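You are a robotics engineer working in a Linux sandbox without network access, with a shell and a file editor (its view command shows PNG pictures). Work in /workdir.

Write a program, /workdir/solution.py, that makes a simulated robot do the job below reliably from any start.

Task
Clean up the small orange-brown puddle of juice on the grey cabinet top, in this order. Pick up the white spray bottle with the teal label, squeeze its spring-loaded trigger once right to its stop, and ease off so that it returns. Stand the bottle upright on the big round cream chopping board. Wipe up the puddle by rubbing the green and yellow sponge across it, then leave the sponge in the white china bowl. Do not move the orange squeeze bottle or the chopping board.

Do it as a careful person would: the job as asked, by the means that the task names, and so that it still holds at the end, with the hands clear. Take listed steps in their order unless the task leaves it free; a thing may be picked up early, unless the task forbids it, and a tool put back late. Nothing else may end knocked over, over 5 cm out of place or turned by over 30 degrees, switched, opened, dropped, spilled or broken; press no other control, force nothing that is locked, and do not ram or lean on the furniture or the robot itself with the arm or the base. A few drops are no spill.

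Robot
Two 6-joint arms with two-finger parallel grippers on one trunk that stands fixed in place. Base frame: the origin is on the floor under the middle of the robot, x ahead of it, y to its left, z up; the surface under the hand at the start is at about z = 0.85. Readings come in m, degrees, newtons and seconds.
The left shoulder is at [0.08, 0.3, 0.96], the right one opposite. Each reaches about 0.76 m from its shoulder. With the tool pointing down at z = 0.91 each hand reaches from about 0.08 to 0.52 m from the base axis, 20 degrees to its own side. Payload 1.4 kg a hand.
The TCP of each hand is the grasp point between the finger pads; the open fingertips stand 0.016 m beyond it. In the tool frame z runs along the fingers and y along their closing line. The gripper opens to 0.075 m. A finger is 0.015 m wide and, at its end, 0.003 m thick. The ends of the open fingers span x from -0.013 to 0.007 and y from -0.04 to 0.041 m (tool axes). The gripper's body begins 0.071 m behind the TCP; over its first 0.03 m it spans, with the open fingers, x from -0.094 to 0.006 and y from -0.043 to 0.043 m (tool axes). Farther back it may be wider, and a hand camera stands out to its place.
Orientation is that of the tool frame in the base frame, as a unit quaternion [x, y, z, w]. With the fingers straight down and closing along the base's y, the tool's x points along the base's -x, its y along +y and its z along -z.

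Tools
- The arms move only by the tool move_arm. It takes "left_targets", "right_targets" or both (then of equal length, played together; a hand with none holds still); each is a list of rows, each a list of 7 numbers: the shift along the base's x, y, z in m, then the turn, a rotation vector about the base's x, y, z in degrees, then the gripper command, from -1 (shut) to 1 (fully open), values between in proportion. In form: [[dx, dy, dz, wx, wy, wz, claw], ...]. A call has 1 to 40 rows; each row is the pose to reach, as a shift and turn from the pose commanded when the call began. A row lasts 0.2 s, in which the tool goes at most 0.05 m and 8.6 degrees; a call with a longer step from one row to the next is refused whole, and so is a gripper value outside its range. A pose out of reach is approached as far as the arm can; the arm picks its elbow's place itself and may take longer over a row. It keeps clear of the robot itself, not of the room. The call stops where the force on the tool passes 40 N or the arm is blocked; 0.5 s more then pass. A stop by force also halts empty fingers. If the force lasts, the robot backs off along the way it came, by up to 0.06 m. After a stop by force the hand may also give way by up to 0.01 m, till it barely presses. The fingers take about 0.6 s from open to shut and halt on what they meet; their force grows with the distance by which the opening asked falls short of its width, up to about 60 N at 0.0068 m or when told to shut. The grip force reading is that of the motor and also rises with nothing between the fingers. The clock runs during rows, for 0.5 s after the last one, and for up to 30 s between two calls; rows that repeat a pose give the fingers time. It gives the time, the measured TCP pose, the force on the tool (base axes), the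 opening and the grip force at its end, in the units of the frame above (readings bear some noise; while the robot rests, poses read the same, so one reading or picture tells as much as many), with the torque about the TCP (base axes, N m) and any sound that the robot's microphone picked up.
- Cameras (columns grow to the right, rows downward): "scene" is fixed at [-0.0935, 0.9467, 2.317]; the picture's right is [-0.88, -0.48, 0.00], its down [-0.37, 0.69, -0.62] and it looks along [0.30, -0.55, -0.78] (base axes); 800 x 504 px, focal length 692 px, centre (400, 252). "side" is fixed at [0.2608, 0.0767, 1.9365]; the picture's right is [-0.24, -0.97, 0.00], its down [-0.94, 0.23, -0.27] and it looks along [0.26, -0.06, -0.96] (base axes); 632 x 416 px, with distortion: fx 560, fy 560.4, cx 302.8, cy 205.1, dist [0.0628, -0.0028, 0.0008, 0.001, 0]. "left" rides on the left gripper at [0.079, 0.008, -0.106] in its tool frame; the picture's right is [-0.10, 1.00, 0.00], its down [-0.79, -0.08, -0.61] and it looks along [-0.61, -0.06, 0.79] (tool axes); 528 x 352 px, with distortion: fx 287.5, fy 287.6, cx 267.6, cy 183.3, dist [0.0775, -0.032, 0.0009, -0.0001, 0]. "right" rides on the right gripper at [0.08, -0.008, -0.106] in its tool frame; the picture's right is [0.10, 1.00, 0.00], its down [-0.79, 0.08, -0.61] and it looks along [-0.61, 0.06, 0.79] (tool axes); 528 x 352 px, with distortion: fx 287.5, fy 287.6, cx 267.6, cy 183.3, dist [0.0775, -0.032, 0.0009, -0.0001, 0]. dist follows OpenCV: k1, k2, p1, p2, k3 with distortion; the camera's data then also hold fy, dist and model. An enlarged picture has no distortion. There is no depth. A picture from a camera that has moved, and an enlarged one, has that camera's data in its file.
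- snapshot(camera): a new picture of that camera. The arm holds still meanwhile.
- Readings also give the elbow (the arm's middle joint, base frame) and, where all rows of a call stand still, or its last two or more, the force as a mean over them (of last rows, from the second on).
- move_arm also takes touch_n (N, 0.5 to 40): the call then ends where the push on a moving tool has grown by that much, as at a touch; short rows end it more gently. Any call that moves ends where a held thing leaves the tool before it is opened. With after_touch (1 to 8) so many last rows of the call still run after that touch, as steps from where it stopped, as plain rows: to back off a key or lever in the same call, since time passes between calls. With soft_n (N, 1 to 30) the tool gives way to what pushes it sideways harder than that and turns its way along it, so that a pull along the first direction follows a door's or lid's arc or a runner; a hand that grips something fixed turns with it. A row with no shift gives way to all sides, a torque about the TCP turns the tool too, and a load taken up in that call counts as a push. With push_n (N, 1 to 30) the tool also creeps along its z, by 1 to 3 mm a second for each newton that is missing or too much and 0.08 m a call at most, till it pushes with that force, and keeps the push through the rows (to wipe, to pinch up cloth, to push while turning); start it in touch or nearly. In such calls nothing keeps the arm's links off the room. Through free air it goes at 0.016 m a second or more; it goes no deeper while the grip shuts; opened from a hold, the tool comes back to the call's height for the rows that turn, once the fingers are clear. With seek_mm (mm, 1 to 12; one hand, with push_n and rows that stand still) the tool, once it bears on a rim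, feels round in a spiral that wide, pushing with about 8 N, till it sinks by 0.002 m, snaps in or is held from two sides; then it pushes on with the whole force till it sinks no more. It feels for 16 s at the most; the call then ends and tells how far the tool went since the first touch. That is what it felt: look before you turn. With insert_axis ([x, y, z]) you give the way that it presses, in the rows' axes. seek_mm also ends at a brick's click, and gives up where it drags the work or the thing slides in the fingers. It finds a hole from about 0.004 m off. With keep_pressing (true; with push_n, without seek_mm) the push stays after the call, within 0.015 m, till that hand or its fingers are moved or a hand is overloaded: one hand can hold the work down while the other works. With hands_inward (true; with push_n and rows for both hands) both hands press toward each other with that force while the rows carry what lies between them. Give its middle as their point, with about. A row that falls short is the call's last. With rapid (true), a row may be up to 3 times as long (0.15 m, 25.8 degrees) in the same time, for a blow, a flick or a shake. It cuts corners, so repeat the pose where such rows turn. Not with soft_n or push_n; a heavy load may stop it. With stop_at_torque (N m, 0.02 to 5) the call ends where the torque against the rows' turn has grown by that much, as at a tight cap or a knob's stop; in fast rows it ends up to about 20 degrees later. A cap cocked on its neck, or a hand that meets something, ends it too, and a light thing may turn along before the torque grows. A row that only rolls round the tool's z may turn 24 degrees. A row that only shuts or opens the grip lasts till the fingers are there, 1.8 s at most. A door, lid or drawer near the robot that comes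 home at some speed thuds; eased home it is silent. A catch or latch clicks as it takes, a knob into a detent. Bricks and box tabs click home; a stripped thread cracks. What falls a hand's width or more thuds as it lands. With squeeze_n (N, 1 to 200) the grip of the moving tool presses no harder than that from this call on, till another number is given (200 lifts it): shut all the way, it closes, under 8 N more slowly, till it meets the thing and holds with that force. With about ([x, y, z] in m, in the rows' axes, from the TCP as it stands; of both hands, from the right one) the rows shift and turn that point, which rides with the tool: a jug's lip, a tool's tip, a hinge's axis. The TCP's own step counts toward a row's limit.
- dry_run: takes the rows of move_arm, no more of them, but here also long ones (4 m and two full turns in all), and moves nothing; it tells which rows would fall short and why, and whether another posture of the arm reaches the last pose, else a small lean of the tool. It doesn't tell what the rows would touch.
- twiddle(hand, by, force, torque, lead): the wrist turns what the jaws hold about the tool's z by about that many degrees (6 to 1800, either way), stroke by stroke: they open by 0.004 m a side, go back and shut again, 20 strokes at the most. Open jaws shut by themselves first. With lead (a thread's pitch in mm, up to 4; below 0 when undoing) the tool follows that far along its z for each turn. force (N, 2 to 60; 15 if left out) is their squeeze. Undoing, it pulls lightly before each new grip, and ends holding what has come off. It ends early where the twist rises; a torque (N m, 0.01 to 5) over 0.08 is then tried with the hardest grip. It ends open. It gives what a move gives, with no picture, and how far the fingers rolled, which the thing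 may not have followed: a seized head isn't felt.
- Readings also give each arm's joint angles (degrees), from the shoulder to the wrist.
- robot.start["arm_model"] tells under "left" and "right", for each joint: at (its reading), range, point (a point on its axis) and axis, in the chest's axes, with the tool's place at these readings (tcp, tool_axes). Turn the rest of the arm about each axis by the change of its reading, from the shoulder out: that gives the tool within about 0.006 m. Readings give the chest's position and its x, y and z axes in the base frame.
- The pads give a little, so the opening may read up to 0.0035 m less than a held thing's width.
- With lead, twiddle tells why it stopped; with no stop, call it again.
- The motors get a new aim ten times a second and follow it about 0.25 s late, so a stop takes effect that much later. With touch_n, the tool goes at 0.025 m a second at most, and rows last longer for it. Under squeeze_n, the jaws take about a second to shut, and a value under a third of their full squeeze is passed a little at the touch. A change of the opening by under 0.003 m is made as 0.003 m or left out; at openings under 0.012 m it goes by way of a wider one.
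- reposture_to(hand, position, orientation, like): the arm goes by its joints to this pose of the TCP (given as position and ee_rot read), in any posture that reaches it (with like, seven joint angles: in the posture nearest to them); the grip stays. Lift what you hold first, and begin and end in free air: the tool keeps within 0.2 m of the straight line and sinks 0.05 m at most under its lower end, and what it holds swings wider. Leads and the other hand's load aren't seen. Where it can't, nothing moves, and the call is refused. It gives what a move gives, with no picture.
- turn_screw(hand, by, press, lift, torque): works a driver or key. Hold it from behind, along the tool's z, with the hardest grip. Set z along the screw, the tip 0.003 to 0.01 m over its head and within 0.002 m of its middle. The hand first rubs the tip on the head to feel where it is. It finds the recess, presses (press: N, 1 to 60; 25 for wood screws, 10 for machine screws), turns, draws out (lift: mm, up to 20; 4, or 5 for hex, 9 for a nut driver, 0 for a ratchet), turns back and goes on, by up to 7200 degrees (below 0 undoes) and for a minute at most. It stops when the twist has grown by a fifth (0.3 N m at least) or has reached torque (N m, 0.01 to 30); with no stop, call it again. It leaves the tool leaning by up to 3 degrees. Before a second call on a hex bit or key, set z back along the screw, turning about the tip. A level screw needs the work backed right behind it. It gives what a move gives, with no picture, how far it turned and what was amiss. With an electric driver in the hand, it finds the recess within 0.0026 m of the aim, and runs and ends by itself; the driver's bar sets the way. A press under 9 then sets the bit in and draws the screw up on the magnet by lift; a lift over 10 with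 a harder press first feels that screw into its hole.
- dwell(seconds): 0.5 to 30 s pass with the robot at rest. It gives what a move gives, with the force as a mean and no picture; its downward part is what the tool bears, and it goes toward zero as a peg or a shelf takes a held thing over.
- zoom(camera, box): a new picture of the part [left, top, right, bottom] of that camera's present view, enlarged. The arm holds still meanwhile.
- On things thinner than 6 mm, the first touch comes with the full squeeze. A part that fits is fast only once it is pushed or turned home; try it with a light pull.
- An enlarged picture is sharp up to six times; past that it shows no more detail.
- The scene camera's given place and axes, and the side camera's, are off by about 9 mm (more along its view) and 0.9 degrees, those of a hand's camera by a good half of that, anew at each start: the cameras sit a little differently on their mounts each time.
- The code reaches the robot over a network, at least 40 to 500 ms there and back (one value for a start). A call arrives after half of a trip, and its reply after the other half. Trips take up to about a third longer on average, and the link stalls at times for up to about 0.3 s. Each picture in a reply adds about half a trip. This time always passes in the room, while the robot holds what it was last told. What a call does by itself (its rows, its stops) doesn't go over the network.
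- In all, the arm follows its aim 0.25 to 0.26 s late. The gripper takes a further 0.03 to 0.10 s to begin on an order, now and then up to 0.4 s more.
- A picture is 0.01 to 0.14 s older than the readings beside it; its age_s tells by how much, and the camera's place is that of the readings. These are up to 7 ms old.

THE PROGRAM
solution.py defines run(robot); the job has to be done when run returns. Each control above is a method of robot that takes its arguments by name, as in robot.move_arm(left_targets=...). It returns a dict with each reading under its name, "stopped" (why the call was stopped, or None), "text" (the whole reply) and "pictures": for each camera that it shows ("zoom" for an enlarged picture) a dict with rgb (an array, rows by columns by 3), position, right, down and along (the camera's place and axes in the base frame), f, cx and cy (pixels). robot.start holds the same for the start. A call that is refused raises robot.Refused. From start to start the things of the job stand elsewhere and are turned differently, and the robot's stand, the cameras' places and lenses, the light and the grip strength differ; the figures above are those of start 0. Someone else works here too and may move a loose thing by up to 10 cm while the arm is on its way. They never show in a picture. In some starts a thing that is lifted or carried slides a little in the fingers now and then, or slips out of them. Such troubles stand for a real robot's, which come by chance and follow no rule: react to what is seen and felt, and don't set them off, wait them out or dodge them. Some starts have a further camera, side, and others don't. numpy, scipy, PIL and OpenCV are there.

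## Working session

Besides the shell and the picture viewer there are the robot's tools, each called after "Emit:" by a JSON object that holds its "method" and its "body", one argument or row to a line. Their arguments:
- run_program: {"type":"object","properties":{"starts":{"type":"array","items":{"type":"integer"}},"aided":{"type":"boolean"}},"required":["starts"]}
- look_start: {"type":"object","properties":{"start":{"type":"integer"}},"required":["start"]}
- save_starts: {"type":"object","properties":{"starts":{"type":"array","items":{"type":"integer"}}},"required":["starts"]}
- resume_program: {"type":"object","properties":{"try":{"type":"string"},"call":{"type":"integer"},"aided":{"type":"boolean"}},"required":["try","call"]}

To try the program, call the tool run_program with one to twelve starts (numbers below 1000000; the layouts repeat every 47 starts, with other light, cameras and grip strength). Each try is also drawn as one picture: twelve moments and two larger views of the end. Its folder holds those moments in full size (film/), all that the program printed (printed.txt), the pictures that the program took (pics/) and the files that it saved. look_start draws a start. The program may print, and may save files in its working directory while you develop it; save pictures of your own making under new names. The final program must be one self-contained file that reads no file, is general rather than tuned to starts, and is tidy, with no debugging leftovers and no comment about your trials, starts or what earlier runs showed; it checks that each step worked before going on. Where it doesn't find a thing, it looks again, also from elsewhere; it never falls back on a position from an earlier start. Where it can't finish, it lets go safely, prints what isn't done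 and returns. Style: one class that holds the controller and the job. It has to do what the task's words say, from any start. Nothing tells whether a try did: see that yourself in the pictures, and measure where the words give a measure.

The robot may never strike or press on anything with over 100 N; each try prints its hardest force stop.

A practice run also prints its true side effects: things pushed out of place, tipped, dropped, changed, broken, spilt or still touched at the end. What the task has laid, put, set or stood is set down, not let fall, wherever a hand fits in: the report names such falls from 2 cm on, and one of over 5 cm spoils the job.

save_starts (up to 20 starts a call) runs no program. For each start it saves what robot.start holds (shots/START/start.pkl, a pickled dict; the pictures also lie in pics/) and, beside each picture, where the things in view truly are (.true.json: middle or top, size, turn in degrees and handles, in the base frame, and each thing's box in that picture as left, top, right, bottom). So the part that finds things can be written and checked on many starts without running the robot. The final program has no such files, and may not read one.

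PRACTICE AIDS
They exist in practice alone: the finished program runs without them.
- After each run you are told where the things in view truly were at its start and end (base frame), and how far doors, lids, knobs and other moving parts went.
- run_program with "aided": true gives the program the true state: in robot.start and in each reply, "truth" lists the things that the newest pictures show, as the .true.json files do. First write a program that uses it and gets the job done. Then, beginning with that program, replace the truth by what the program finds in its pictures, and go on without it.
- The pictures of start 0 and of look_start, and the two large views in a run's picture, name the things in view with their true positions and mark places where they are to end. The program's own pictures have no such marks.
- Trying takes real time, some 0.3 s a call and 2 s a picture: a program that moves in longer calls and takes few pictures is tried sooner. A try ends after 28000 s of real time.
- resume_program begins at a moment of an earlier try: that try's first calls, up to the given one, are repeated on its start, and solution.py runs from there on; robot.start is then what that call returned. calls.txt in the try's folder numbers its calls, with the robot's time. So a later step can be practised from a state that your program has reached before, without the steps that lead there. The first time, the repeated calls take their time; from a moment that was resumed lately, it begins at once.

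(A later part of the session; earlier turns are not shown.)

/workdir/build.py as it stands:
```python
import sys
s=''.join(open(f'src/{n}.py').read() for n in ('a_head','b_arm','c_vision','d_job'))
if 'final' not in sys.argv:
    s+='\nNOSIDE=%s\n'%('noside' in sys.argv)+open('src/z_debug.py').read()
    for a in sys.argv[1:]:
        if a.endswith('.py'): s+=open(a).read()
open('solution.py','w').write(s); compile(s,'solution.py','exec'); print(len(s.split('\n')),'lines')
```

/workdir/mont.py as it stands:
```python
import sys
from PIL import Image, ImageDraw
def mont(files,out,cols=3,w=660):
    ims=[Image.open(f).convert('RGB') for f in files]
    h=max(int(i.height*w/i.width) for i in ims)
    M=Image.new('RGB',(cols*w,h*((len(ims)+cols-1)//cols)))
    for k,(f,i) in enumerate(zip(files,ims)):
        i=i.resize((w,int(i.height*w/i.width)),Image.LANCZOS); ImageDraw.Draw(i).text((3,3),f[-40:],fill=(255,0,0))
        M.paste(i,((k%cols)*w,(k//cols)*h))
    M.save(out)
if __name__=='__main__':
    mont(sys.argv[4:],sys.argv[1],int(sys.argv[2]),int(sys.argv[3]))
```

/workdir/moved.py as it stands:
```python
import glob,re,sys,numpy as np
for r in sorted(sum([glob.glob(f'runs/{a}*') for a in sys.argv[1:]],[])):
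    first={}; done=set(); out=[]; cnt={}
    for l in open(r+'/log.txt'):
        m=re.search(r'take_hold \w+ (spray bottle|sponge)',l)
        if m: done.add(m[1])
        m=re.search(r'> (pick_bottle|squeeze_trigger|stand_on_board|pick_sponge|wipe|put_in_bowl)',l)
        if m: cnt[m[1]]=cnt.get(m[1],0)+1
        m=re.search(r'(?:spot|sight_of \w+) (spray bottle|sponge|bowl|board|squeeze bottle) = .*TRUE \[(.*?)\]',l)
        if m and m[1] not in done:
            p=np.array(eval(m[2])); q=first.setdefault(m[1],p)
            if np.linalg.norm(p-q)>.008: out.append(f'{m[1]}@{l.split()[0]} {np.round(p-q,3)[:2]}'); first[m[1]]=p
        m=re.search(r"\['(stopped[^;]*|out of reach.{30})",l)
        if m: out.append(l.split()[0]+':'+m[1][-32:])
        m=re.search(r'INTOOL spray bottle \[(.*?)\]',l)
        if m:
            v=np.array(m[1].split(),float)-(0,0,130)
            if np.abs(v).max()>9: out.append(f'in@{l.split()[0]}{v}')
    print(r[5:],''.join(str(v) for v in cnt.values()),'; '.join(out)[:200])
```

Emit:
{"method": "run_program", "body": {
  "starts": [69,71,52],
  "aided": true
}}

```text
start 69: the program ran to its end; ended at 238 s after 111 calls; force stops 0; side effects: none; picture: runs/019_start69/film.png
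truly, at the start (base frame, m): spray bottle middle [0.625, -0.077, 0.985], turned -90.0 degrees; spray bottle trigger middle [0.625, -0.041, 1.075], turned to -0.0 degrees (shut 0.0, open 20.0); chopping board middle [0.661, 0.203, 0.858], turned 12.0 degrees; sponge middle [0.491, -0.232, 0.867]; china bowl middle [0.685, -0.294, 0.878], turned -154.0 degrees; chilli squeeze bottle middle [0.474, -0.347, 0.956], turned -70.0 degrees; cabinet drawer middle [0.549, 0.233, 0.688], slid to 0.0 (shut 0.0, open 0.26); sink scraper middle [0.628, 0.496, 0.859], turned -88.0 degrees; freezer door middle [0.337, -0.665, 1.005], turned to 0.0 degrees (shut 0.0, open 110.0)
truly, at the end (base frame, m): spray bottle middle [0.594, 0.153, 1.001], turned -140.0 degrees; spray bottle trigger middle [0.622, 0.177, 1.091], turned to -0.0 degrees (shut 0.0, open 20.0); chopping board middle [0.661, 0.203, 0.858], turned 12.0 degrees; sponge middle [0.689, -0.294, 0.876]; china bowl middle [0.685, -0.294, 0.878], turned -154.0 degrees; chilli squeeze bottle middle [0.474, -0.347, 0.956], turned -70.0 degrees; spice jar middle [0.463, -0.478, 1.28], turned -118.0 degrees; spice jar middle [0.515, -0.446, 1.278], turned -115.0 degrees; spice jar lid middle [0.463, -0.478, 1.327], turned -118.0 degrees; spice jar lid middle [0.515, -0.446, 1.323], turned -115.0 degrees; spice jar middle [0.442, -0.54, 1.278], turned -132.0 degrees; spice jar lid middle [0.442, -0.54, 1.323], turned -132.0 degrees; spice jar middle [0.522, -0.522, 1.28], turned -120.0 degrees; spice jar middle [0.57, -0.483, 1.284], turned -110.0 degrees; cabinet drawer middle [0.549, 0.233, 0.688], slid to 0.0 (shut 0.0, open 0.26)
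truly, parts that move: spray bottle trigger turns from 0 (shut) to 20 (open) degrees: -0 at the start, -0 to 20 on the way, -0 at the end; cabinet drawer slides from 0 (shut) to 260 (open) mm: 0 at the start, 0 to 0 on the way, 0 at the end; freezer door turns from 0 (shut) to 110 (open) degrees: 0 at the start, 0 to 0 on the way, 0 at the end; tall cabinet door turns from 0 (shut) to 88 (open) degrees: 0 at the start, 0 to 0 on the way, 0 at the end
The job is done.

start 71: the program ran to its end; ended at 272 s after 115 calls; force stops 0; side effects: none; picture: runs/019_start71/film.png
truly, at the start (base frame, m): spray bottle middle [0.64, -0.141, 0.985], turned 149.0 degrees; spray bottle trigger middle [0.671, -0.16, 1.075], turned to -0.0 degrees (shut 0.0, open 20.0); chopping board middle [0.596, 0.16, 0.858], turned 102.0 degrees; sponge middle [0.56, -0.265, 0.866]; china bowl middle [0.746, -0.311, 0.878], turned -74.0 degrees; chilli squeeze bottle middle [0.54, -0.391, 0.955], turned 121.0 degrees; cabinet drawer middle [0.549, 0.183, 0.688], slid to 0.0 (shut 0.0, open 0.26); sink scraper middle [0.628, 0.446, 0.859], turned -88.0 degrees; tall cabinet door middle [0.444, -0.221, 0.466], turned to 0.0 degrees (shut 0.0, open 88.0); dish soap bottle middle [0.782, 0.482, 0.957], turned -40.0 degrees; freezer door middle [0.337, -0.715, 1.005], turned to 0.0 degrees (shut 0.0, open 110.0)
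truly, at the end (base frame, m): spray bottle middle [0.577, 0.144, 1.001], turned -147.0 degrees; spray bottle trigger middle [0.608, 0.164, 1.092], turned to -0.0 degrees (shut 0.0, open 20.0); chopping board middle [0.596, 0.16, 0.858], turned 102.0 degrees; sponge middle [0.749, -0.308, 0.877]; china bowl middle [0.745, -0.31, 0.878], turned -75.0 degrees; chilli squeeze bottle middle [0.54, -0.391, 0.955], turned 121.0 degrees; spice jar middle [0.463, -0.528, 1.28], turned -118.0 degrees; spice jar middle [0.515, -0.496, 1.278], turned -115.0 degrees; spice jar lid middle [0.515, -0.496, 1.323], turned -115.0 degrees; spice jar lid middle [0.463, -0.528, 1.327], turned -118.0 degrees
truly, parts that move: spray bottle trigger turns from 0 (shut) to 20 (open) degrees: -0 at the start, -0 to 20 on the way, -0 at the end; cabinet drawer slides from 0 (shut) to 260 (open) mm: 0 at the start, 0 to 0 on the way, 0 at the end; tall cabinet door turns from 0 (shut) to 88 (open) degrees: 0 at the start, 0 to 0 on the way, 0 at the end; freezer door turns from 0 (shut) to 110 (open) degrees: 0 at the start, 0 to 0 on the way, 0 at the end; sink tap knob turns from 0 (shut) to 120 (open) degrees: 0 at the start, 0 to 0 on the way, 0 at the end
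The job is done.

start 52: the program ran to its end; ended at 269 s after 123 calls; force stops 0; side effects: none; picture: runs/019_start52/film.png
truly, at the start (base frame, m): spray bottle middle [0.686, -0.057, 0.985], turned -153.0 degrees; spray bottle trigger middle [0.719, -0.041, 1.075], turned to -0.0 degrees (shut 0.0, open 20.0); chopping board middle [0.669, 0.189, 0.858], turned 88.0 degrees; sponge middle [0.552, -0.219, 0.866]; china bowl middle [0.748, -0.325, 0.878], turned 91.0 degrees; chilli squeeze bottle middle [0.521, -0.358, 0.956], turned 79.0 degrees; cabinet drawer middle [0.599, 0.233, 0.688], slid to 0.0 (shut 0.0, open 0.26); sink scraper middle [0.678, 0.496, 0.859], turned -88.0 degrees; freezer door middle [0.387, -0.665, 1.005], turned to 0.0 degrees (shut 0.0, open 110.0)
truly, at the end (base frame, m): spray bottle middle [0.604, 0.13, 1.001], turned -139.0 degrees; spray bottle trigger middle [0.632, 0.154, 1.092], turned to -0.0 degrees (shut 0.0, open 20.0); chopping board middle [0.669, 0.189, 0.858], turned 89.0 degrees; sponge middle [0.745, -0.325, 0.876]; china bowl middle [0.748, -0.325, 0.878], turned 91.0 degrees; chilli squeeze bottle middle [0.521, -0.358, 0.956], turned 79.0 degrees; spice jar middle [0.513, -0.478, 1.28], turned -118.0 degrees; spice jar middle [0.565, -0.446, 1.278], turned -115.0 degrees; spice jar lid middle [0.513, -0.478, 1.327], turned -118.0 degrees; spice jar lid middle [0.565, -0.446, 1.323], turned -115.0 degrees; spice jar middle [0.492, -0.54, 1.278], turned -132.0 degrees; spice jar lid middle [0.492, -0.54, 1.323], turned -132.0 degrees
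truly, parts that move: spray bottle trigger turns from 0 (shut) to 20 (open) degrees: -0 at the start, -0 to 20 on the way, -0 at the end; cabinet drawer slides from 0 (shut) to 260 (open) mm: 0 at the start, 0 to 0 on the way, 0 at the end; freezer door turns from 0 (shut) to 110 (open) degrees: 0 at the start, 0 to 0 on the way, 0 at the end; tall cabinet door turns from 0 (shut) to 88 (open) degrees: 0 at the start, 0 to 0 on the way, 0 at the end
The job is done.
```

```bash
cd /workdir; grep -h LOOK runs/019*/log.txt | sed 's/  */ /g; s/\. / /g; s/\.\]/]/g'; python moved.py 019; python pinch.py 018 019 | cut -c1-100; python mont.py v/a.png 3 528 $(ls runs/019_start69/pics/*right.png | sed -n 3,5p) $(ls runs/019_start69/pics/*left.png | sed -n 3,5p)
```

```text
 12 LOOK boa 0.37 [-5 -6] spr 0.56 [-9 -3] squ 0.53 [ 8 -4] spo 0.95 [-2 -1] bow 0.73 [-2 1] pud 0.75 [ 0.531 -0.098]
 15 LOOK boa 0.56 [-6 -3] spr 0.35 [-27 -10] squ 0.79 [ 0 -1] spo 0.95 [-2 -1] bow 0.59 [-2 1] pud 0.59 [ 0.528 -0.099]
 18 LOOK boa 0.76 [-7 -5] spr 0.32 [-31 5] squ 0.00 spo 0.82 [-1 -1] bow 0.35 [-1 2] pud 0.81 [ 0.536 -0.1 ]
 21 LOOK boa 0.86 [-1 -1] spr 0.59 [-4 1] squ 0.84 [-3 -1] spo 0.82 [-2 -0] bow 0.30 [-9 45] pud 0.78 [ 0.546 -0.085]
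 24 LOOK boa 0.81 [-1 -1] spr 0.28 [-25 15] squ 0.00 spo 0.71 [-2 -0] bow 0.83 [-3 -0] pud 0.82 [ 0.546 -0.086]
 27 LOOK boa 0.77 [-1 -1] spr 0.52 [-3 1] squ 0.00 spo 0.39 [-2 1] bow 0.85 [-3 -0] pud 0.82 [ 0.547 -0.084]
 12 LOOK boa 0.68 [-2 -4] spr 0.48 [-6 -4] squ 0.00 spo 0.79 [-2 -1] bow 0.54 [-5 -0] pud 0.39 [ 0.49 -0.092]
 15 LOOK boa 0.55 [-3 -4] spr 0.73 [-6 -3] squ 0.67 [-0 -1] spo 0.91 [-2 -1] bow 0.64 [-4 -0] pud 0.35 [ 0.491 -0.092]
 18 LOOK boa 0.61 [-3 -4] spr 0.35 [-3 -4] squ 0.00 spo 0.24 [13 16] bow 0.29 [-16 36] pud 0.48 [ 0.489 -0.093]
 21 LOOK boa 0.79 [-1 1] spr 0.61 [0 2] squ 0.80 [ 1 -1] spo 0.82 [ 1 -0] bow 0.72 [1 1] pud 0.82 [ 0.516 -0.08 ]
 24 LOOK boa 0.79 [-0 0] spr 0.72 [-1 1] squ 0.00 spo 0.50 [ 3 -0] bow 0.83 [1 1] pud 0.82 [ 0.518 -0.079]
 27 LOOK boa 0.68 [-1 0] spr 0.66 [-1 2] squ 0.42 [ 1 -0] spo 0.73 [ 0 -0] bow 0.79 [1 1] pud 0.75 [ 0.514 -0.08 ]
 13 LOOK boa 0.85 [-1 -2] spr 0.64 [-3 -1] squ 0.00 spo 0.93 [-1 -1] bow 0.78 [-1 -1] pud 0.80 [ 0.505 -0.139]
 16 LOOK boa 0.85 [-0 -2] spr 0.74 [-3 -1] squ 0.80 [-0 -1] spo 0.96 [-1 -1] bow 0.76 [-1 -1] pud 0.80 [ 0.506 -0.14 ]
 19 LOOK boa 0.83 [-1 -2] spr 0.53 [-3 -1] squ 0.00 spo 0.08 [-15 23] bow 0.33 [-1 0] pud 0.59 [ 0.506 -0.14 ]
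 22 LOOK boa 0.74 [-3 3] spr 0.00 squ 0.59 [-8 10] spo 0.44 [-8 8] bow 0.55 [-12 12] pud 0.45 [ 0.46 -0.077]
 25 LOOK boa 0.69 [-5 3] spr 0.29 [-12 9] squ 0.00 spo 0.56 [-6 6] bow 0.28 [-13 10] pud 0.63 [ 0.456 -0.078]
 28 LOOK boa 0.71 [-3 3] spr 0.54 [-10 10] squ 0.40 [-7 9] spo 0.69 [-5 7] bow 0.39 [-10 12] pud 0.67 [ 0.467 -0.079]
019_start52 211211 in@49[-19.   9.  -2.]; in@52[-18.  14.  -2.]; in@54[-19.  13.  -2.]; in@57[-18.  13.  -2.]; in@61[-18.  14.  -2.]; in@63[-18.  14.  -2.]; in@67[-18.  14.  -2.]; in@69[-18.  14.  -2.]; in@71[-17.  15. 
019_start69 211211 in@49[-6. 11.  0.]; in@52[-5. 11.  0.]; in@54[-5. 11.  0.]; in@56[-5. 11.  0.]; in@60[-3. 10.  1.]; in@62[-3. 11.  0.]; in@64[-10.  15.   2.]
019_start71 211211 
018_start71   B x 14 depth -7 z 209 | moved  -3   1   1 | w 0.0528 f 46.5 click
018_start67   F x 14 depth -6 z 209 | moved  -3   0  -0 | w 0.0524 f 44.4 click
019_start71   B x 14 depth -5 z 209 | moved  -2   1   2 | w 0.0528 f 47.1 click
018_start75   F x 12 depth -8 z 210 | moved  -4   0  -1 | w 0.0527 f 52.7 click
019_start69   B x 12 depth -6 z 210 | moved  -0  -0  -0 | w 0.052 f 41.3 click
018_start63   B x 11 depth -5 z 210 | moved  -1   1   0 | w 0.053 f 48.4 click
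018_start69   B x 11 depth -8 z 211 | moved  -1   0   0 | w 0.0528 f 44.8 click
019_start52   B x 10 depth -3 z 212 | moved  -2  -0   0 | w 0.0529 f 48.3 click
018_start60   B x 13 depth -6 z 212 | moved  -0   1   0 | w 0.053 f 48.0 click
```

View /workdir/v/a.png

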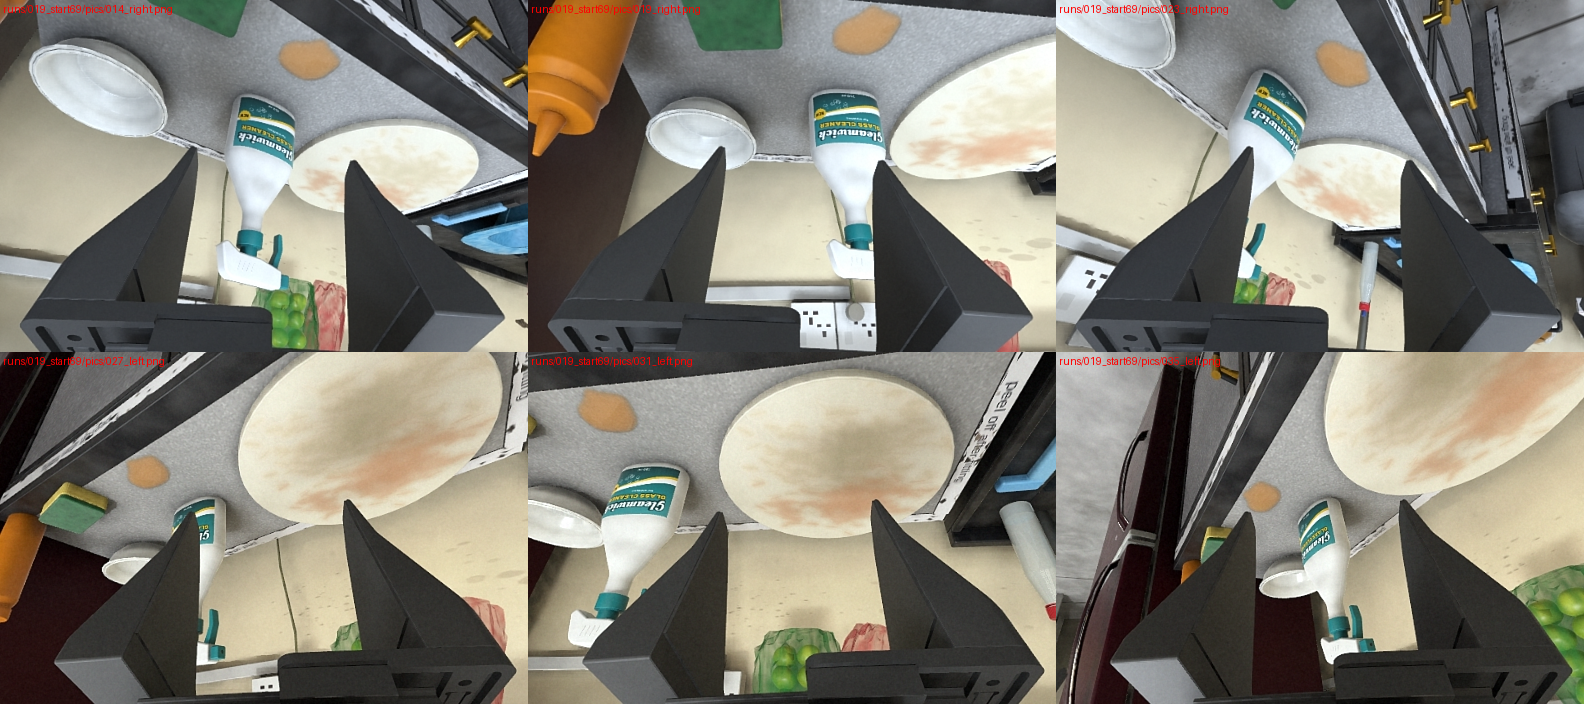

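```bash
cd /workdir && python build.py
```

```text
1615 lines
```

Emit:
{"method": "run_program", "body": {
  "starts": [53,54,55,56,59,61,64,65,66,70,72,73]
}}

```text
start 53: the program ran to its end; ended at 160 s after 87 calls; force stops 0; side effects: none; picture: runs/020_start53/film.png
truly, at the start (base frame, m): spray bottle middle [0.684, -0.083, 0.985], turned -174.0 degrees; spray bottle trigger middle [0.721, -0.079, 1.075], turned to -0.0 degrees (shut 0.0, open 20.0); chopping board middle [0.654, 0.226, 0.858], turned -82.0 degrees; sponge middle [0.535, -0.241, 0.867]; china bowl middle [0.717, -0.24, 0.878], turned -71.0 degrees; chilli squeeze bottle middle [0.531, -0.347, 0.956], turned -89.0 degrees; cabinet drawer middle [0.599, 0.233, 0.688], slid to 0.0 (shut 0.0, open 0.26); sink scraper middle [0.678, 0.496, 0.859], turned -88.0 degrees; freezer door middle [0.387, -0.665, 1.005], turned to 0.0 degrees (shut 0.0, open 110.0)
truly, at the end (base frame, m): spray bottle middle [0.6, 0.172, 1.001], turned -140.0 degrees; spray bottle trigger middle [0.628, 0.195, 1.092], turned to -0.0 degrees (shut 0.0, open 20.0); chopping board middle [0.654, 0.226, 0.858], turned -82.0 degrees; sponge middle [0.719, -0.234, 0.877]; china bowl middle [0.717, -0.239, 0.878], turned -71.0 degrees; chilli squeeze bottle middle [0.531, -0.347, 0.956], turned -89.0 degrees; spice jar middle [0.513, -0.478, 1.28], turned -118.0 degrees; spice jar middle [0.565, -0.446, 1.278], turned -115.0 degrees; spice jar lid middle [0.513, -0.478, 1.327], turned -118.0 degrees; spice jar middle [0.492, -0.54, 1.278], turned -132.0 degrees; spice jar lid middle [0.565, -0.446, 1.323], turned -115.0 degrees
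truly, parts that move: spray bottle trigger turns from 0 (shut) to 20 (open) degrees: -0 at the start, -0 to 20 on the way, -0 at the end; cabinet drawer slides from 0 (shut) to 260 (open) mm: 0 at the start, 0 to 0 on the way, 0 at the end; freezer door turns from 0 (shut) to 110 (open) degrees: 0 at the start, 0 to 0 on the way, 0 at the end; tall cabinet door turns from 0 (shut) to 88 (open) degrees: 0 at the start, 0 to 0 on the way, 0 at the end
The job is done.

start 54: the program ran to its end; ended at 170 s after 104 calls; force stops 0; side effects: none; picture: runs/020_start54/film.png
truly, at the start (base frame, m): spray bottle middle [0.697, -0.142, 0.985], turned -1.0 degrees; spray bottle trigger middle [0.66, -0.141, 1.075], turned to -0.0 degrees (shut 0.0, open 20.0); chopping board middle [0.686, 0.157, 0.858], turned 109.0 degrees; sponge middle [0.542, -0.277, 0.867]; china bowl middle [0.713, -0.328, 0.878], turned -68.0 degrees; chilli squeeze bottle middle [0.568, -0.395, 0.955], turned 19.0 degrees; cabinet drawer middle [0.599, 0.183, 0.688], slid to 0.0 (shut 0.0, open 0.26); sink scraper middle [0.678, 0.446, 0.859], turned -88.0 degrees; freezer door middle [0.387, -0.715, 1.005], turned to 0.0 degrees (shut 0.0, open 110.0); tall cabinet door middle [0.494, -0.221, 0.466], turned to 0.0 degrees (shut 0.0, open 88.0)
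truly, at the end (base frame, m): spray bottle middle [0.626, 0.119, 1.001], turned 33.0 degrees; spray bottle trigger middle [0.595, 0.098, 1.092], turned to -0.0 degrees (shut 0.0, open 20.0); chopping board middle [0.686, 0.157, 0.858], turned 109.0 degrees; sponge middle [0.717, -0.33, 0.877]; china bowl middle [0.713, -0.328, 0.878], turned -68.0 degrees; chilli squeeze bottle middle [0.568, -0.395, 0.955], turned 19.0 degrees; spice jar middle [0.513, -0.528, 1.28], turned -118.0 degrees; spice jar middle [0.565, -0.496, 1.278], turned -115.0 degrees
truly, parts that move: spray bottle trigger turns from 0 (shut) to 20 (open) degrees: -0 at the start, -0 to 20 on the way, -0 at the end; cabinet drawer slides from 0 (shut) to 260 (open) mm: 0 at the start, 0 to 0 on the way, 0 at the end; freezer door turns from 0 (shut) to 110 (open) degrees: 0 at the start, 0 to 0 on the way, 0 at the end; tall cabinet door turns from 0 (shut) to 88 (open) degrees: 0 at the start, 0 to 0 on the way, 0 at the end
The job is done.

start 55: the program ran to its end; ended at 158 s after 89 calls; force stops 0; side effects: none; picture: runs/020_start55/film.png
truly, at the start (base frame, m): spray bottle middle [0.639, -0.115, 0.985], turned 37.0 degrees; spray bottle trigger middle [0.61, -0.137, 1.075], turned to -0.0 degrees (shut 0.0, open 20.0); chopping board middle [0.67, 0.142, 0.858], turned -2.0 degrees; sponge middle [0.511, -0.269, 0.866]; china bowl middle [0.678, -0.314, 0.878], turned 100.0 degrees; chilli squeeze bottle middle [0.461, -0.377, 0.956], turned -72.0 degrees; cabinet drawer middle [0.549, 0.183, 0.688], slid to 0.0 (shut 0.0, open 0.26); sink scraper middle [0.628, 0.446, 0.859], turned -88.0 degrees; dish soap bottle middle [0.782, 0.482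, 0.957], turned -40.0 degrees; freezer door middle [0.337, -0.715, 1.005], turned to 0.0 degrees (shut 0.0, open 110.0); tall cabinet door middle [0.444, -0.221, 0.466], turned to 0.0 degrees (shut 0.0, open 88.0)
truly, at the end (base frame, m): spray bottle middle [0.631, 0.1, 1.001], turned 40.0 degrees; spray bottle trigger middle [0.603, 0.076, 1.091], turned to -0.0 degrees (shut 0.0, open 20.0); chopping board middle [0.67, 0.142, 0.858], turned -3.0 degrees; sponge middle [0.68, -0.313, 0.877]; china bowl middle [0.678, -0.314, 0.878], turned 100.0 degrees; chilli squeeze bottle middle [0.461, -0.377, 0.956], turned -72.0 degrees; spice jar middle [0.463, -0.528, 1.28], turned -118.0 degrees; spice jar middle [0.515, -0.496, 1.278], turned -115.0 degrees; spice jar lid middle [0.515, -0.496, 1.323], turned -115.0 degrees; spice jar lid middle [0.463, -0.528, 1.327], turned -118.0 degrees; sink scraper middle [0.628, 0.446, 0.859], turned -88.0 degrees
truly, parts that move: spray bottle trigger turns from 0 (shut) to 20 (open) degrees: -0 at the start, -0 to 20 on the way, -0 at the end; cabinet drawer slides from 0 (shut) to 260 (open) mm: 0 at the start, 0 to 0 on the way, 0 at the end; freezer door turns from 0 (shut) to 110 (open) degrees: 0 at the start, 0 to 0 on the way, 0 at the end; tall cabinet door turns from 0 (shut) to 88 (open) degrees: 0 at the start, 0 to 0 on the way, 0 at the end
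The job is done.

start 56: the program ran to its end; ended at 146 s after 77 calls; force stops 0; side effects: none; picture: runs/020_start56/film.png
truly, at the start (base frame, m): spray bottle middle [0.635, -0.061, 0.985], turned -179.0 degrees; spray bottle trigger middle [0.671, -0.06, 1.075], turned to -0.0 degrees (shut 0.0, open 20.0); chopping board middle [0.64, 0.224, 0.858], turned 83.0 degrees; sponge middle [0.517, -0.194, 0.866]; china bowl middle [0.688, -0.262, 0.878], turned -116.0 degrees; chilli squeeze bottle middle [0.495, -0.287, 0.956], turned -83.0 degrees; cabinet drawer middle [0.549, 0.233, 0.688], slid to 0.0 (shut 0.0, open 0.26); sink scraper middle [0.628, 0.496, 0.859], turned -88.0 degrees; freezer door middle [0.337, -0.665, 1.005], turned to 0.0 degrees (shut 0.0, open 110.0)
truly, at the end (base frame, m): spray bottle middle [0.584, 0.178, 1.001], turned -140.0 degrees; spray bottle trigger middle [0.612, 0.201, 1.092], turned to -0.0 degrees (shut 0.0, open 20.0); chopping board middle [0.64, 0.224, 0.858], turned 83.0 degrees; sponge middle [0.691, -0.265, 0.876]; china bowl middle [0.688, -0.262, 0.878], turned -117.0 degrees; chilli squeeze bottle middle [0.495, -0.287, 0.956], turned -83.0 degrees; spice jar middle [0.463, -0.478, 1.28], turned -118.0 degrees; spice jar middle [0.515, -0.446, 1.278], turned -115.0 degrees; spice jar lid middle [0.463, -0.478, 1.327], turned -118.0 degrees; spice jar lid middle [0.515, -0.446, 1.323], turned -115.0 degrees; spice jar middle [0.442, -0.54, 1.278], turned -132.0 degrees; spice jar lid middle [0.442, -0.54, 1.323], turned -132.0 degrees; spice jar middle [0.522, -0.522, 1.28], turned -120.0 degrees; spice jar middle [0.57, -0.483, 1.284], turned -110.0 degrees; freezer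 door middle [0.337, -0.665, 1.005], turned to 0.0 degrees (shut 0.0, open 110.0)
truly, parts that move: spray bottle trigger turns from 0 (shut) to 20 (open) degrees: -0 at the start, -0 to 20 on the way, -0 at the end; cabinet drawer slides from 0 (shut) to 260 (open) mm: 0 at the start, 0 to 0 on the way, 0 at the end; freezer door turns from 0 (shut) to 110 (open) degrees: 0 at the start, 0 to 0 on the way, 0 at the end; tall cabinet door turns from 0 (shut) to 88 (open) degrees: 0 at the start, 0 to 0 on the way, 0 at the end
The job is done.

start 59: the program ran to its end; ended at 160 s after 86 calls; force stops 0; side effects: none; picture: runs/020_start59/film.png
truly, at the start (base frame, m): spray bottle middle [0.655, -0.08, 0.985], turned 11.0 degrees; spray bottle trigger middle [0.619, -0.088, 1.075], turned to -0.0 degrees (shut 0.0, open 20.0); chopping board middle [0.593, 0.223, 0.858], turned -163.0 degrees; sponge middle [0.53, -0.238, 0.866]; china bowl middle [0.73, -0.282, 0.878], turned 68.0 degrees; chilli squeeze bottle middle [0.467, -0.359, 0.956], turned 5.0 degrees; cabinet drawer middle [0.549, 0.233, 0.688], slid to 0.0 (shut 0.0, open 0.26); sink scraper middle [0.628, 0.496, 0.859], turned -88.0 degrees; freezer door middle [0.337, -0.665, 1.005], turned to 0.0 degrees (shut 0.0, open 110.0)
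truly, at the end (base frame, m): spray bottle middle [0.557, 0.17, 1.001], turned 40.0 degrees; spray bottle trigger middle [0.529, 0.146, 1.092], turned to -0.0 degrees (shut 0.0, open 20.0); chopping board middle [0.593, 0.223, 0.858], turned -163.0 degrees; sponge middle [0.734, -0.281, 0.876]; china bowl middle [0.73, -0.282, 0.878], turned 68.0 degrees; chilli squeeze bottle middle [0.467, -0.359, 0.956], turned 5.0 degrees; spice jar middle [0.463, -0.478, 1.28], turned -118.0 degrees; spice jar middle [0.515, -0.446, 1.278], turned -115.0 degrees; spice jar lid middle [0.463, -0.478, 1.327], turned -118.0 degrees; spice jar lid middle [0.515, -0.446, 1.323], turned -115.0 degrees; spice jar middle [0.442, -0.54, 1.278], turned -132.0 degrees; spice jar lid middle [0.442, -0.54, 1.323], turned -132.0 degrees; spice jar middle [0.522, -0.522, 1.28], turned -120.0 degrees; spice jar middle [0.57, -0.483, 1.284], turned -110.0 degrees; freezer door middle [0.337, -0.665, 1.005], turned to 0.0 degrees (shut 0.0, open 110.0)
truly, parts that move: spray bottle trigger turns from 0 (shut) to 20 (open) degrees: -0 at the start, -0 to 20 on the way, -0 at the end; cabinet drawer slides from 0 (shut) to 260 (open) mm: 0 at the start, 0 to 0 on the way, 0 at the end; freezer door turns from 0 (shut) to 110 (open) degrees: 0 at the start, 0 to 0 on the way, 0 at the end; tall cabinet door turns from 0 (shut) to 88 (open) degrees: 0 at the start, 0 to 0 on the way, 0 at the end
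The job is done.

start 61: the program ran to its end; ended at 208 s after 117 calls; force stops 0; side effects: none; picture: runs/020_start61/film.png
truly, at the start (base frame, m): spray bottle middle [0.695, -0.046, 0.985], turned -168.0 degrees; spray bottle trigger middle [0.731, -0.038, 1.075], turned to -0.0 degrees (shut 0.0, open 20.0); chopping board middle [0.636, 0.255, 0.858], turned -78.0 degrees; sponge middle [0.532, -0.175, 0.867]; china bowl middle [0.738, -0.22, 0.878], turned 108.0 degrees; chilli squeeze bottle middle [0.532, -0.257, 0.956], turned 174.0 degrees; cabinet drawer middle [0.599, 0.283, 0.688], slid to 0.0 (shut 0.0, open 0.26); sink scraper middle [0.678, 0.546, 0.859], turned -88.0 degrees; freezer door middle [0.387, -0.615, 1.005], turned to 0.0 degrees (shut 0.0, open 110.0); tall cabinet door middle [0.494, -0.121, 0.466], turned to 0.0 degrees (shut 0.0, open 88.0)
truly, at the end (base frame, m): spray bottle middle [0.596, 0.205, 1.001], turned -140.0 degrees; spray bottle trigger middle [0.624, 0.229, 1.092], turned to -0.0 degrees (shut 0.0, open 20.0); chopping board middle [0.636, 0.255, 0.858], turned -78.0 degrees; sponge middle [0.741, -0.222, 0.877]; china bowl middle [0.737, -0.219, 0.878], turned 109.0 degrees; chilli squeeze bottle middle [0.531, -0.257, 0.956], turned 176.0 degrees; spice jar middle [0.513, -0.428, 1.28], turned -118.0 degrees; spice jar middle [0.565, -0.396, 1.278], turned -115.0 degrees; freezer door middle [0.387, -0.615, 1.005], turned to 0.0 degrees (shut 0.0, open 110.0); spice jar middle [0.492, -0.49, 1.278], turned -132.0 degrees; spice jar lid middle [0.513, -0.428, 1.327], turned -118.0 degrees; spice jar lid middle [0.565, -0.396, 1.323], turned -115.0 degrees
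truly, parts that move: spray bottle trigger turns from 0 (shut) to 20 (open) degrees: -0 at the start, -0 to 20 on the way, -0 at the end; cabinet drawer slides from 0 (shut) to 260 (open) mm: 0 at the start, 0 to 0 on the way, 0 at the end; freezer door turns from 0 (shut) to 110 (open) degrees: 0 at the start, 0 to 0 on the way, 0 at the end; tall cabinet door turns from 0 (shut) to 88 (open) degrees: 0 at the start, 0 to 0 on the way, 0 at the end
The job is done.

start 64: the program ran to its end; ended at 178 s after 94 calls; force stops 0; side effects: none; picture: runs/020_start64/film.png
truly, at the start (base frame, m): spray bottle middle [0.649, -0.125, 0.985], turned -63.0 degrees; spray bottle trigger middle [0.632, -0.092, 1.075], turned to -0.0 degrees (shut 0.0, open 20.0); chopping board middle [0.677, 0.193, 0.858], turned 94.0 degrees; sponge middle [0.507, -0.254, 0.866]; china bowl middle [0.684, -0.355, 0.878], turned 78.0 degrees; chilli squeeze bottle middle [0.485, -0.407, 0.956], turned 82.0 degrees; cabinet drawer middle [0.549, 0.183, 0.688], slid to 0.0 (shut 0.0, open 0.26); sink scraper middle [0.628, 0.446, 0.859], turned -88.0 degrees; dish soap bottle middle [0.782, 0.482, 0.957], turned -40.0 degrees; tall cabinet door middle [0.444, -0.221, 0.466], turned to 0.0 degrees (shut 0.0, open 88.0); freezer door middle [0.337, -0.715, 1.005], turned to 0.0 degrees (shut 0.0, open 110.0)
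truly, at the end (base frame, m): spray bottle middle [0.618, 0.15, 1.001], turned 37.0 degrees; spray bottle trigger middle [0.589, 0.128, 1.091], turned to -0.0 degrees (shut 0.0, open 20.0); chopping board middle [0.677, 0.193, 0.858], turned 94.0 degrees; sponge middle [0.689, -0.355, 0.877]; china bowl middle [0.684, -0.355, 0.878], turned 78.0 degrees; chilli squeeze bottle middle [0.485, -0.407, 0.956], turned 82.0 degrees; spice jar middle [0.463, -0.528, 1.28], turned -118.0 degrees; spice jar middle [0.515, -0.496, 1.278], turned -115.0 degrees; spice jar lid middle [0.515, -0.496, 1.323], turned -115.0 degrees; spice jar lid middle [0.463, -0.528, 1.327], turned -118.0 degrees; sink scraper middle [0.628, 0.446, 0.859], turned -88.0 degrees
truly, parts that move: spray bottle trigger turns from 0 (shut) to 20 (open) degrees: -0 at the start, -0 to 20 on the way, -0 at the end; cabinet drawer slides from 0 (shut) to 260 (open) mm: 0 at the start, 0 to 0 on the way, 0 at the end; tall cabinet door turns from 0 (shut) to 88 (open) degrees: 0 at the start, 0 to 0 on the way, 0 at the end; freezer door turns from 0 (shut) to 110 (open) degrees: 0 at the start, 0 to 0 on the way, 0 at the end; sink tap knob turns from 0 (shut) to 120 (open) degrees: 0 at the start, 0 to 0 on the way, 0 at the end
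The job is done.

start 65: the program ran to its end; ended at 200 s after 93 calls; force stops 0; side effects: none; picture: runs/020_start65/film.png
truly, at the start (base frame, m): spray bottle middle [0.69, -0.091, 0.985], turned 45.0 degrees; spray bottle trigger middle [0.664, -0.116, 1.075], turned to -0.0 degrees (shut 0.0, open 20.0); chopping board middle [0.701, 0.207, 0.858], turned 80.0 degrees; sponge middle [0.565, -0.21, 0.866]; china bowl middle [0.699, -0.253, 0.878], turned -177.0 degrees; chilli squeeze bottle middle [0.522, -0.31, 0.956], turned -159.0 degrees; cabinet drawer middle [0.599, 0.233, 0.688], slid to 0.0 (shut 0.0, open 0.26); sink scraper middle [0.678, 0.496, 0.859], turned -88.0 degrees; freezer door middle [0.387, -0.665, 1.005], turned to 0.0 degrees (shut 0.0, open 110.0)
truly, at the end (base frame, m): spray bottle middle [0.639, 0.135, 1.001], turned 39.0 degrees; spray bottle trigger middle [0.61, 0.111, 1.091], turned to -0.0 degrees (shut 0.0, open 20.0); chopping board middle [0.701, 0.207, 0.858], turned 80.0 degrees; sponge middle [0.7, -0.257, 0.877]; china bowl middle [0.699, -0.253, 0.878], turned -177.0 degrees; chilli squeeze bottle middle [0.522, -0.31, 0.956], turned -159.0 degrees; spice jar middle [0.513, -0.478, 1.28], turned -118.0 degrees; spice jar middle [0.565, -0.446, 1.278], turned -115.0 degrees; spice jar lid middle [0.513, -0.478, 1.327], turned -118.0 degrees; spice jar middle [0.492, -0.54, 1.278], turned -132.0 degrees; spice jar lid middle [0.565, -0.446, 1.323], turned -115.0 degrees
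truly, parts that move: spray bottle trigger turns from 0 (shut) to 20 (open) degrees: -0 at the start, -0 to 20 on the way, -0 at the end; cabinet drawer slides from 0 (shut) to 260 (open) mm: 0 at the start, 0 to 0 on the way, 0 at the end; freezer door turns from 0 (shut) to 110 (open) degrees: 0 at the start, 0 to 0 on the way, 0 at the end; tall cabinet door turns from 0 (shut) to 88 (open) degrees: 0 at the start, 0 to 0 on the way, 0 at the end
The job is done.

start 66: the program ran to its end; ended at 373 s after 158 calls; force stops 0; side effects: none; picture: runs/020_start66/film.png
truly, at the start (base frame, m): spray bottle middle [0.697, -0.077, 0.985], turned 129.0 degrees; spray bottle trigger middle [0.72, -0.105, 1.075], turned to -0.0 degrees (shut 0.0, open 20.0); chopping board middle [0.635, 0.185, 0.858], turned -90.0 degrees; sponge middle [0.529, -0.207, 0.867]; china bowl middle [0.713, -0.32, 0.878], turned 90.0 degrees; chilli squeeze bottle middle [0.52, -0.304, 0.956], turned -86.0 degrees; cabinet drawer middle [0.599, 0.233, 0.688], slid to 0.0 (shut 0.0, open 0.26); sink scraper middle [0.678, 0.496, 0.859], turned -88.0 degrees; freezer door middle [0.387, -0.665, 1.005], turned to 0.0 degrees (shut 0.0, open 110.0)
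truly, at the end (base frame, m): spray bottle middle [0.607, 0.16, 1.001], turned -146.0 degrees; spray bottle trigger middle [0.637, 0.18, 1.092], turned to -0.0 degrees (shut 0.0, open 20.0); chopping board middle [0.635, 0.185, 0.858], turned -90.0 degrees; sponge middle [0.713, -0.319, 0.876]; china bowl middle [0.71, -0.319, 0.878], turned 92.0 degrees; chilli squeeze bottle middle [0.52, -0.304, 0.956], turned -86.0 degrees; spice jar middle [0.513, -0.478, 1.28], turned -118.0 degrees; spice jar middle [0.565, -0.446, 1.278], turned -115.0 degrees; spice jar lid middle [0.513, -0.478, 1.327], turned -118.0 degrees; spice jar middle [0.492, -0.54, 1.278], turned -132.0 degrees; spice jar lid middle [0.565, -0.446, 1.323], turned -115.0 degrees; freezer door middle [0.387, -0.665, 1.005], turned to 0.0 degrees (shut 0.0, open 110.0)
truly, parts that move: spray bottle trigger turns from 0 (shut) to 20 (open) degrees: -0 at the start, -0 to 20 on the way, -0 at the end; cabinet drawer slides from 0 (shut) to 260 (open) mm: 0 at the start, 0 to 0 on the way, 0 at the end; freezer door turns from 0 (shut) to 110 (open) degrees: 0 at the start, 0 to 0 on the way, 0 at the end; tall cabinet door turns from 0 (shut) to 88 (open) degrees: 0 at the start, 0 to 0 on the way, 0 at the end
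Not done: wipe up the puddle.

start 70: the program ran to its end; ended at 155 s after 87 calls; force stops 0; side effects: none; picture: runs/020_start70/film.png
truly, at the start (base frame, m): spray bottle middle [0.575, -0.127, 0.985], turned -90.0 degrees; spray bottle trigger middle [0.575, -0.091, 1.075], turned to -0.0 degrees (shut 0.0, open 20.0); chopping board middle [0.546, 0.174, 0.858], turned 6.0 degrees; sponge middle [0.423, -0.333, 0.867]; china bowl middle [0.605, -0.28, 0.878], turned -90.0 degrees; chilli squeeze bottle middle [0.552, -0.404, 0.955], turned 170.0 degrees; cabinet drawer middle [0.499, 0.183, 0.688], slid to 0.0 (shut 0.0, open 0.26); sink scraper middle [0.578, 0.446, 0.859], turned -88.0 degrees; freezer door middle [0.287, -0.715, 1.005], turned to 0.0 degrees (shut 0.0, open 110.0); tall cabinet door middle [0.394, -0.221, 0.466], turned to 0.0 degrees (shut 0.0, open 88.0)
truly, at the end (base frame, m): spray bottle middle [0.542, 0.155, 1.001], turned -123.0 degrees; spray bottle trigger middle [0.562, 0.186, 1.092], turned to -0.0 degrees (shut 0.0, open 20.0); chopping board middle [0.546, 0.174, 0.858], turned 6.0 degrees; sponge middle [0.608, -0.28, 0.878]; china bowl middle [0.605, -0.28, 0.878], turned -90.0 degrees; chilli squeeze bottle middle [0.552, -0.404, 0.955], turned 170.0 degrees; spice jar middle [0.465, -0.496, 1.278], turned -115.0 degrees; spice jar middle [0.413, -0.528, 1.28], turned -118.0 degrees; sink scraper middle [0.578, 0.446, 0.859], turned -88.0 degrees; spice jar lid middle [0.465, -0.496, 1.323], turned -115.0 degrees; cabinet drawer middle [0.499, 0.183, 0.688], slid to 0.0 (shut 0.0, open 0.26); spice jar middle [0.392, -0.59, 1.278], turned -132.0 degrees; spice jar middle [0.52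, -0.533, 1.284], turned -110.0 degrees; spice jar middle [0.472, -0.572, 1.28], turned -120.0 degrees
truly, parts that move: spray bottle trigger turns from 0 (shut) to 20 (open) degrees: -0 at the start, -0 to 20 on the way, -0 at the end; cabinet drawer slides from 0 (shut) to 260 (open) mm: 0 at the start, 0 to 0 on the way, 0 at the end; freezer door turns from 0 (shut) to 110 (open) degrees: 0 at the start, 0 to 0 on the way, 0 at the end; tall cabinet door turns from 0 (shut) to 88 (open) degrees: 0 at the start, 0 to 0 on the way, 0 at the end
The job is done.

start 72: the program ran to its end; ended at 196 s after 85 calls; force stops 0; side effects: none; picture: runs/020_start72/film.png
truly, at the start (base frame, m): spray bottle middle [0.647, -0.064, 0.985], turned 89.0 degrees; spray bottle trigger middle [0.646, -0.101, 1.075], turned to -0.0 degrees (shut 0.0, open 20.0); chopping board middle [0.602, 0.278, 0.858], turned -102.0 degrees; sponge middle [0.478, -0.21, 0.867]; china bowl middle [0.65, -0.223, 0.878], turned 84.0 degrees; chilli squeeze bottle middle [0.463, -0.303, 0.956], turned -16.0 degrees; cabinet drawer middle [0.549, 0.283, 0.688], slid to 0.0 (shut 0.0, open 0.26); sink scraper middle [0.628, 0.546, 0.859], turned -88.0 degrees; freezer door middle [0.337, -0.615, 1.005], turned to 0.0 degrees (shut 0.0, open 110.0)
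truly, at the end (base frame, m): spray bottle middle [0.62, 0.255, 1.001], turned 141.0 degrees; spray bottle trigger middle [0.649, 0.232, 1.092], turned to -0.0 degrees (shut 0.0, open 20.0); chopping board middle [0.602, 0.278, 0.858], turned -102.0 degrees; sponge middle [0.645, -0.222, 0.877]; china bowl middle [0.65, -0.223, 0.878], turned 84.0 degrees; chilli squeeze bottle middle [0.463, -0.303, 0.956], turned -16.0 degrees; spice jar middle [0.463, -0.428, 1.28], turned -118.0 degrees; spice jar middle [0.515, -0.396, 1.278], turned -115.0 degrees; spice jar lid middle [0.463, -0.428, 1.327], turned -118.0 degrees; spice jar middle [0.442, -0.49, 1.278], turned -132.0 degrees; spice jar lid middle [0.515, -0.396, 1.323], turned -115.0 degrees; freezer door middle [0.337, -0.615, 1.005], turned to 0.0 degrees (shut 0.0, open 110.0); spice jar lid middle [0.442, -0.49, 1.323], turned -132.0 degrees; spice jar middle [0.522, -0.472, 1.28], turned -120.0 degrees; spice jar middle [0.57, -0.433, 1.284], turned -110.0 degrees; spice jar lid middle [0.522, -0.472, 1.327], turned -120.0 degrees
truly, parts that move: spray bottle trigger turns from 0 (shut) to 20 (open) degrees: -0 at the start, -0 to 20 on the way, -0 at the end; cabinet drawer slides from 0 (shut) to 260 (open) mm: 0 at the start, 0 to 0 on the way, 0 at the end; freezer door turns from 0 (shut) to 110 (open) degrees: 0 at the start, 0 to 0 on the way, 0 at the end; sink tap knob turns from 0 (shut) to 120 (open) degrees: 0 at the start, 0 to 0 on the way, 0 at the end; tall cabinet door turns from 0 (shut) to 88 (open) degrees: 0 at the start, 0 to 0 on the way, 0 at the end
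The job is done.

start 73: the program ran to its end; ended at 211 s after 95 calls; force stops 0; side effects: none; picture: runs/020_start73/film.png
truly, at the start (base frame, m): spray bottle middle [0.632, -0.057, 0.985], turned -134.0 degrees; spray bottle trigger middle [0.657, -0.031, 1.075], turned to -0.0 degrees (shut 0.0, open 20.0); chopping board middle [0.643, 0.228, 0.858], turned 176.0 degrees; sponge middle [0.479, -0.198, 0.867]; china bowl middle [0.722, -0.281, 0.878], turned 59.0 degrees; chilli squeeze bottle middle [0.492, -0.315, 0.956], turned 46.0 degrees; cabinet drawer middle [0.549, 0.233, 0.688], slid to 0.0 (shut 0.0, open 0.26); sink scraper middle [0.628, 0.496, 0.859], turned -88.0 degrees; freezer door middle [0.337, -0.665, 1.005], turned to 0.0 degrees (shut 0.0, open 110.0)
truly, at the end (base frame, m): spray bottle middle [0.597, 0.158, 1.001], turned -138.0 degrees; spray bottle trigger middle [0.624, 0.183, 1.092], turned to -0.0 degrees (shut 0.0, open 20.0); chopping board middle [0.643, 0.228, 0.858], turned 176.0 degrees; sponge middle [0.725, -0.277, 0.877]; china bowl middle [0.72, -0.279, 0.878], turned 56.0 degrees; chilli squeeze bottle middle [0.492, -0.315, 0.956], turned 46.0 degrees; spice jar middle [0.463, -0.478, 1.28], turned -118.0 degrees; spice jar middle [0.515, -0.446, 1.278], turned -115.0 degrees; spice jar lid middle [0.463, -0.478, 1.327], turned -118.0 degrees; spice jar lid middle [0.515, -0.446, 1.323], turned -115.0 degrees; spice jar middle [0.442, -0.54, 1.278], turned -132.0 degrees; spice jar lid middle [0.442, -0.54, 1.323], turned -132.0 degrees; spice jar middle [0.522, -0.522, 1.28], turned -120.0 degrees; freezer door middle [0.337, -0.665, 1.005], turned to 0.0 degrees (shut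 0.0, open 110.0); spice jar middle [0.57, -0.483, 1.284], turned -110.0 degrees
truly, parts that move: spray bottle trigger turns from 0 (shut) to 20 (open) degrees: -0 at the start, -0 to 20 on the way, -0 at the end; cabinet drawer slides from 0 (shut) to 260 (open) mm: 0 at the start, 0 to 0 on the way, 0 at the end; freezer door turns from 0 (shut) to 110 (open) degrees: 0 at the start, 0 to 0 on the way, 0 at the end; tall cabinet door turns from 0 (shut) to 88 (open) degrees: 0 at the start, 0 to 0 on the way, 0 at the end
The job is done.
```

```bash
cd /workdir && ls && ls -d tries/* 2>/dev/null | tail -20; cat lg.sh; wc -l src/*.py
```

```text
build.py
core0.py
e1.py
ed.py
ends.py
exp.py
lg.sh
lib.py
mkworlds.py
mont.py
moved.py
old
pics
pinch.py
runs
shots
sim.py
solution.py
src
st1.py
start0
summ.py
t1.py
t2.py
t3.py
t4.py
t5.py
t6.py
tc.py
tc2.py
tc3.py
tc4.py
tv.py
tw.py
tw2.py
v
worlds.pkl
#!/bin/bash
# lg.sh run from to [all]
awk -v a=$2 -v b=$3 '$1>=a && $1<=b' runs/$1*/log.txt | grep -v "travel\|close_in\|< release\|< realign\|< step_clear" | sed 's/ dq \[[^]]*\]//; s/  */ /g; s/spray bottle/B/g; s/squeeze bottle/O/g; s/\b0\.\([0-9]\)/.\1/g; s/ w .075 .[0-9]//' | cut -c1-200
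  106 src/a_head.py
  106 src/b_arm.py
  418 src/c_vision.py
  887 src/d_job.py
   31 src/y_fault.py
   22 src/y_look.py
   95 src/z_debug.py
 1665 total
```

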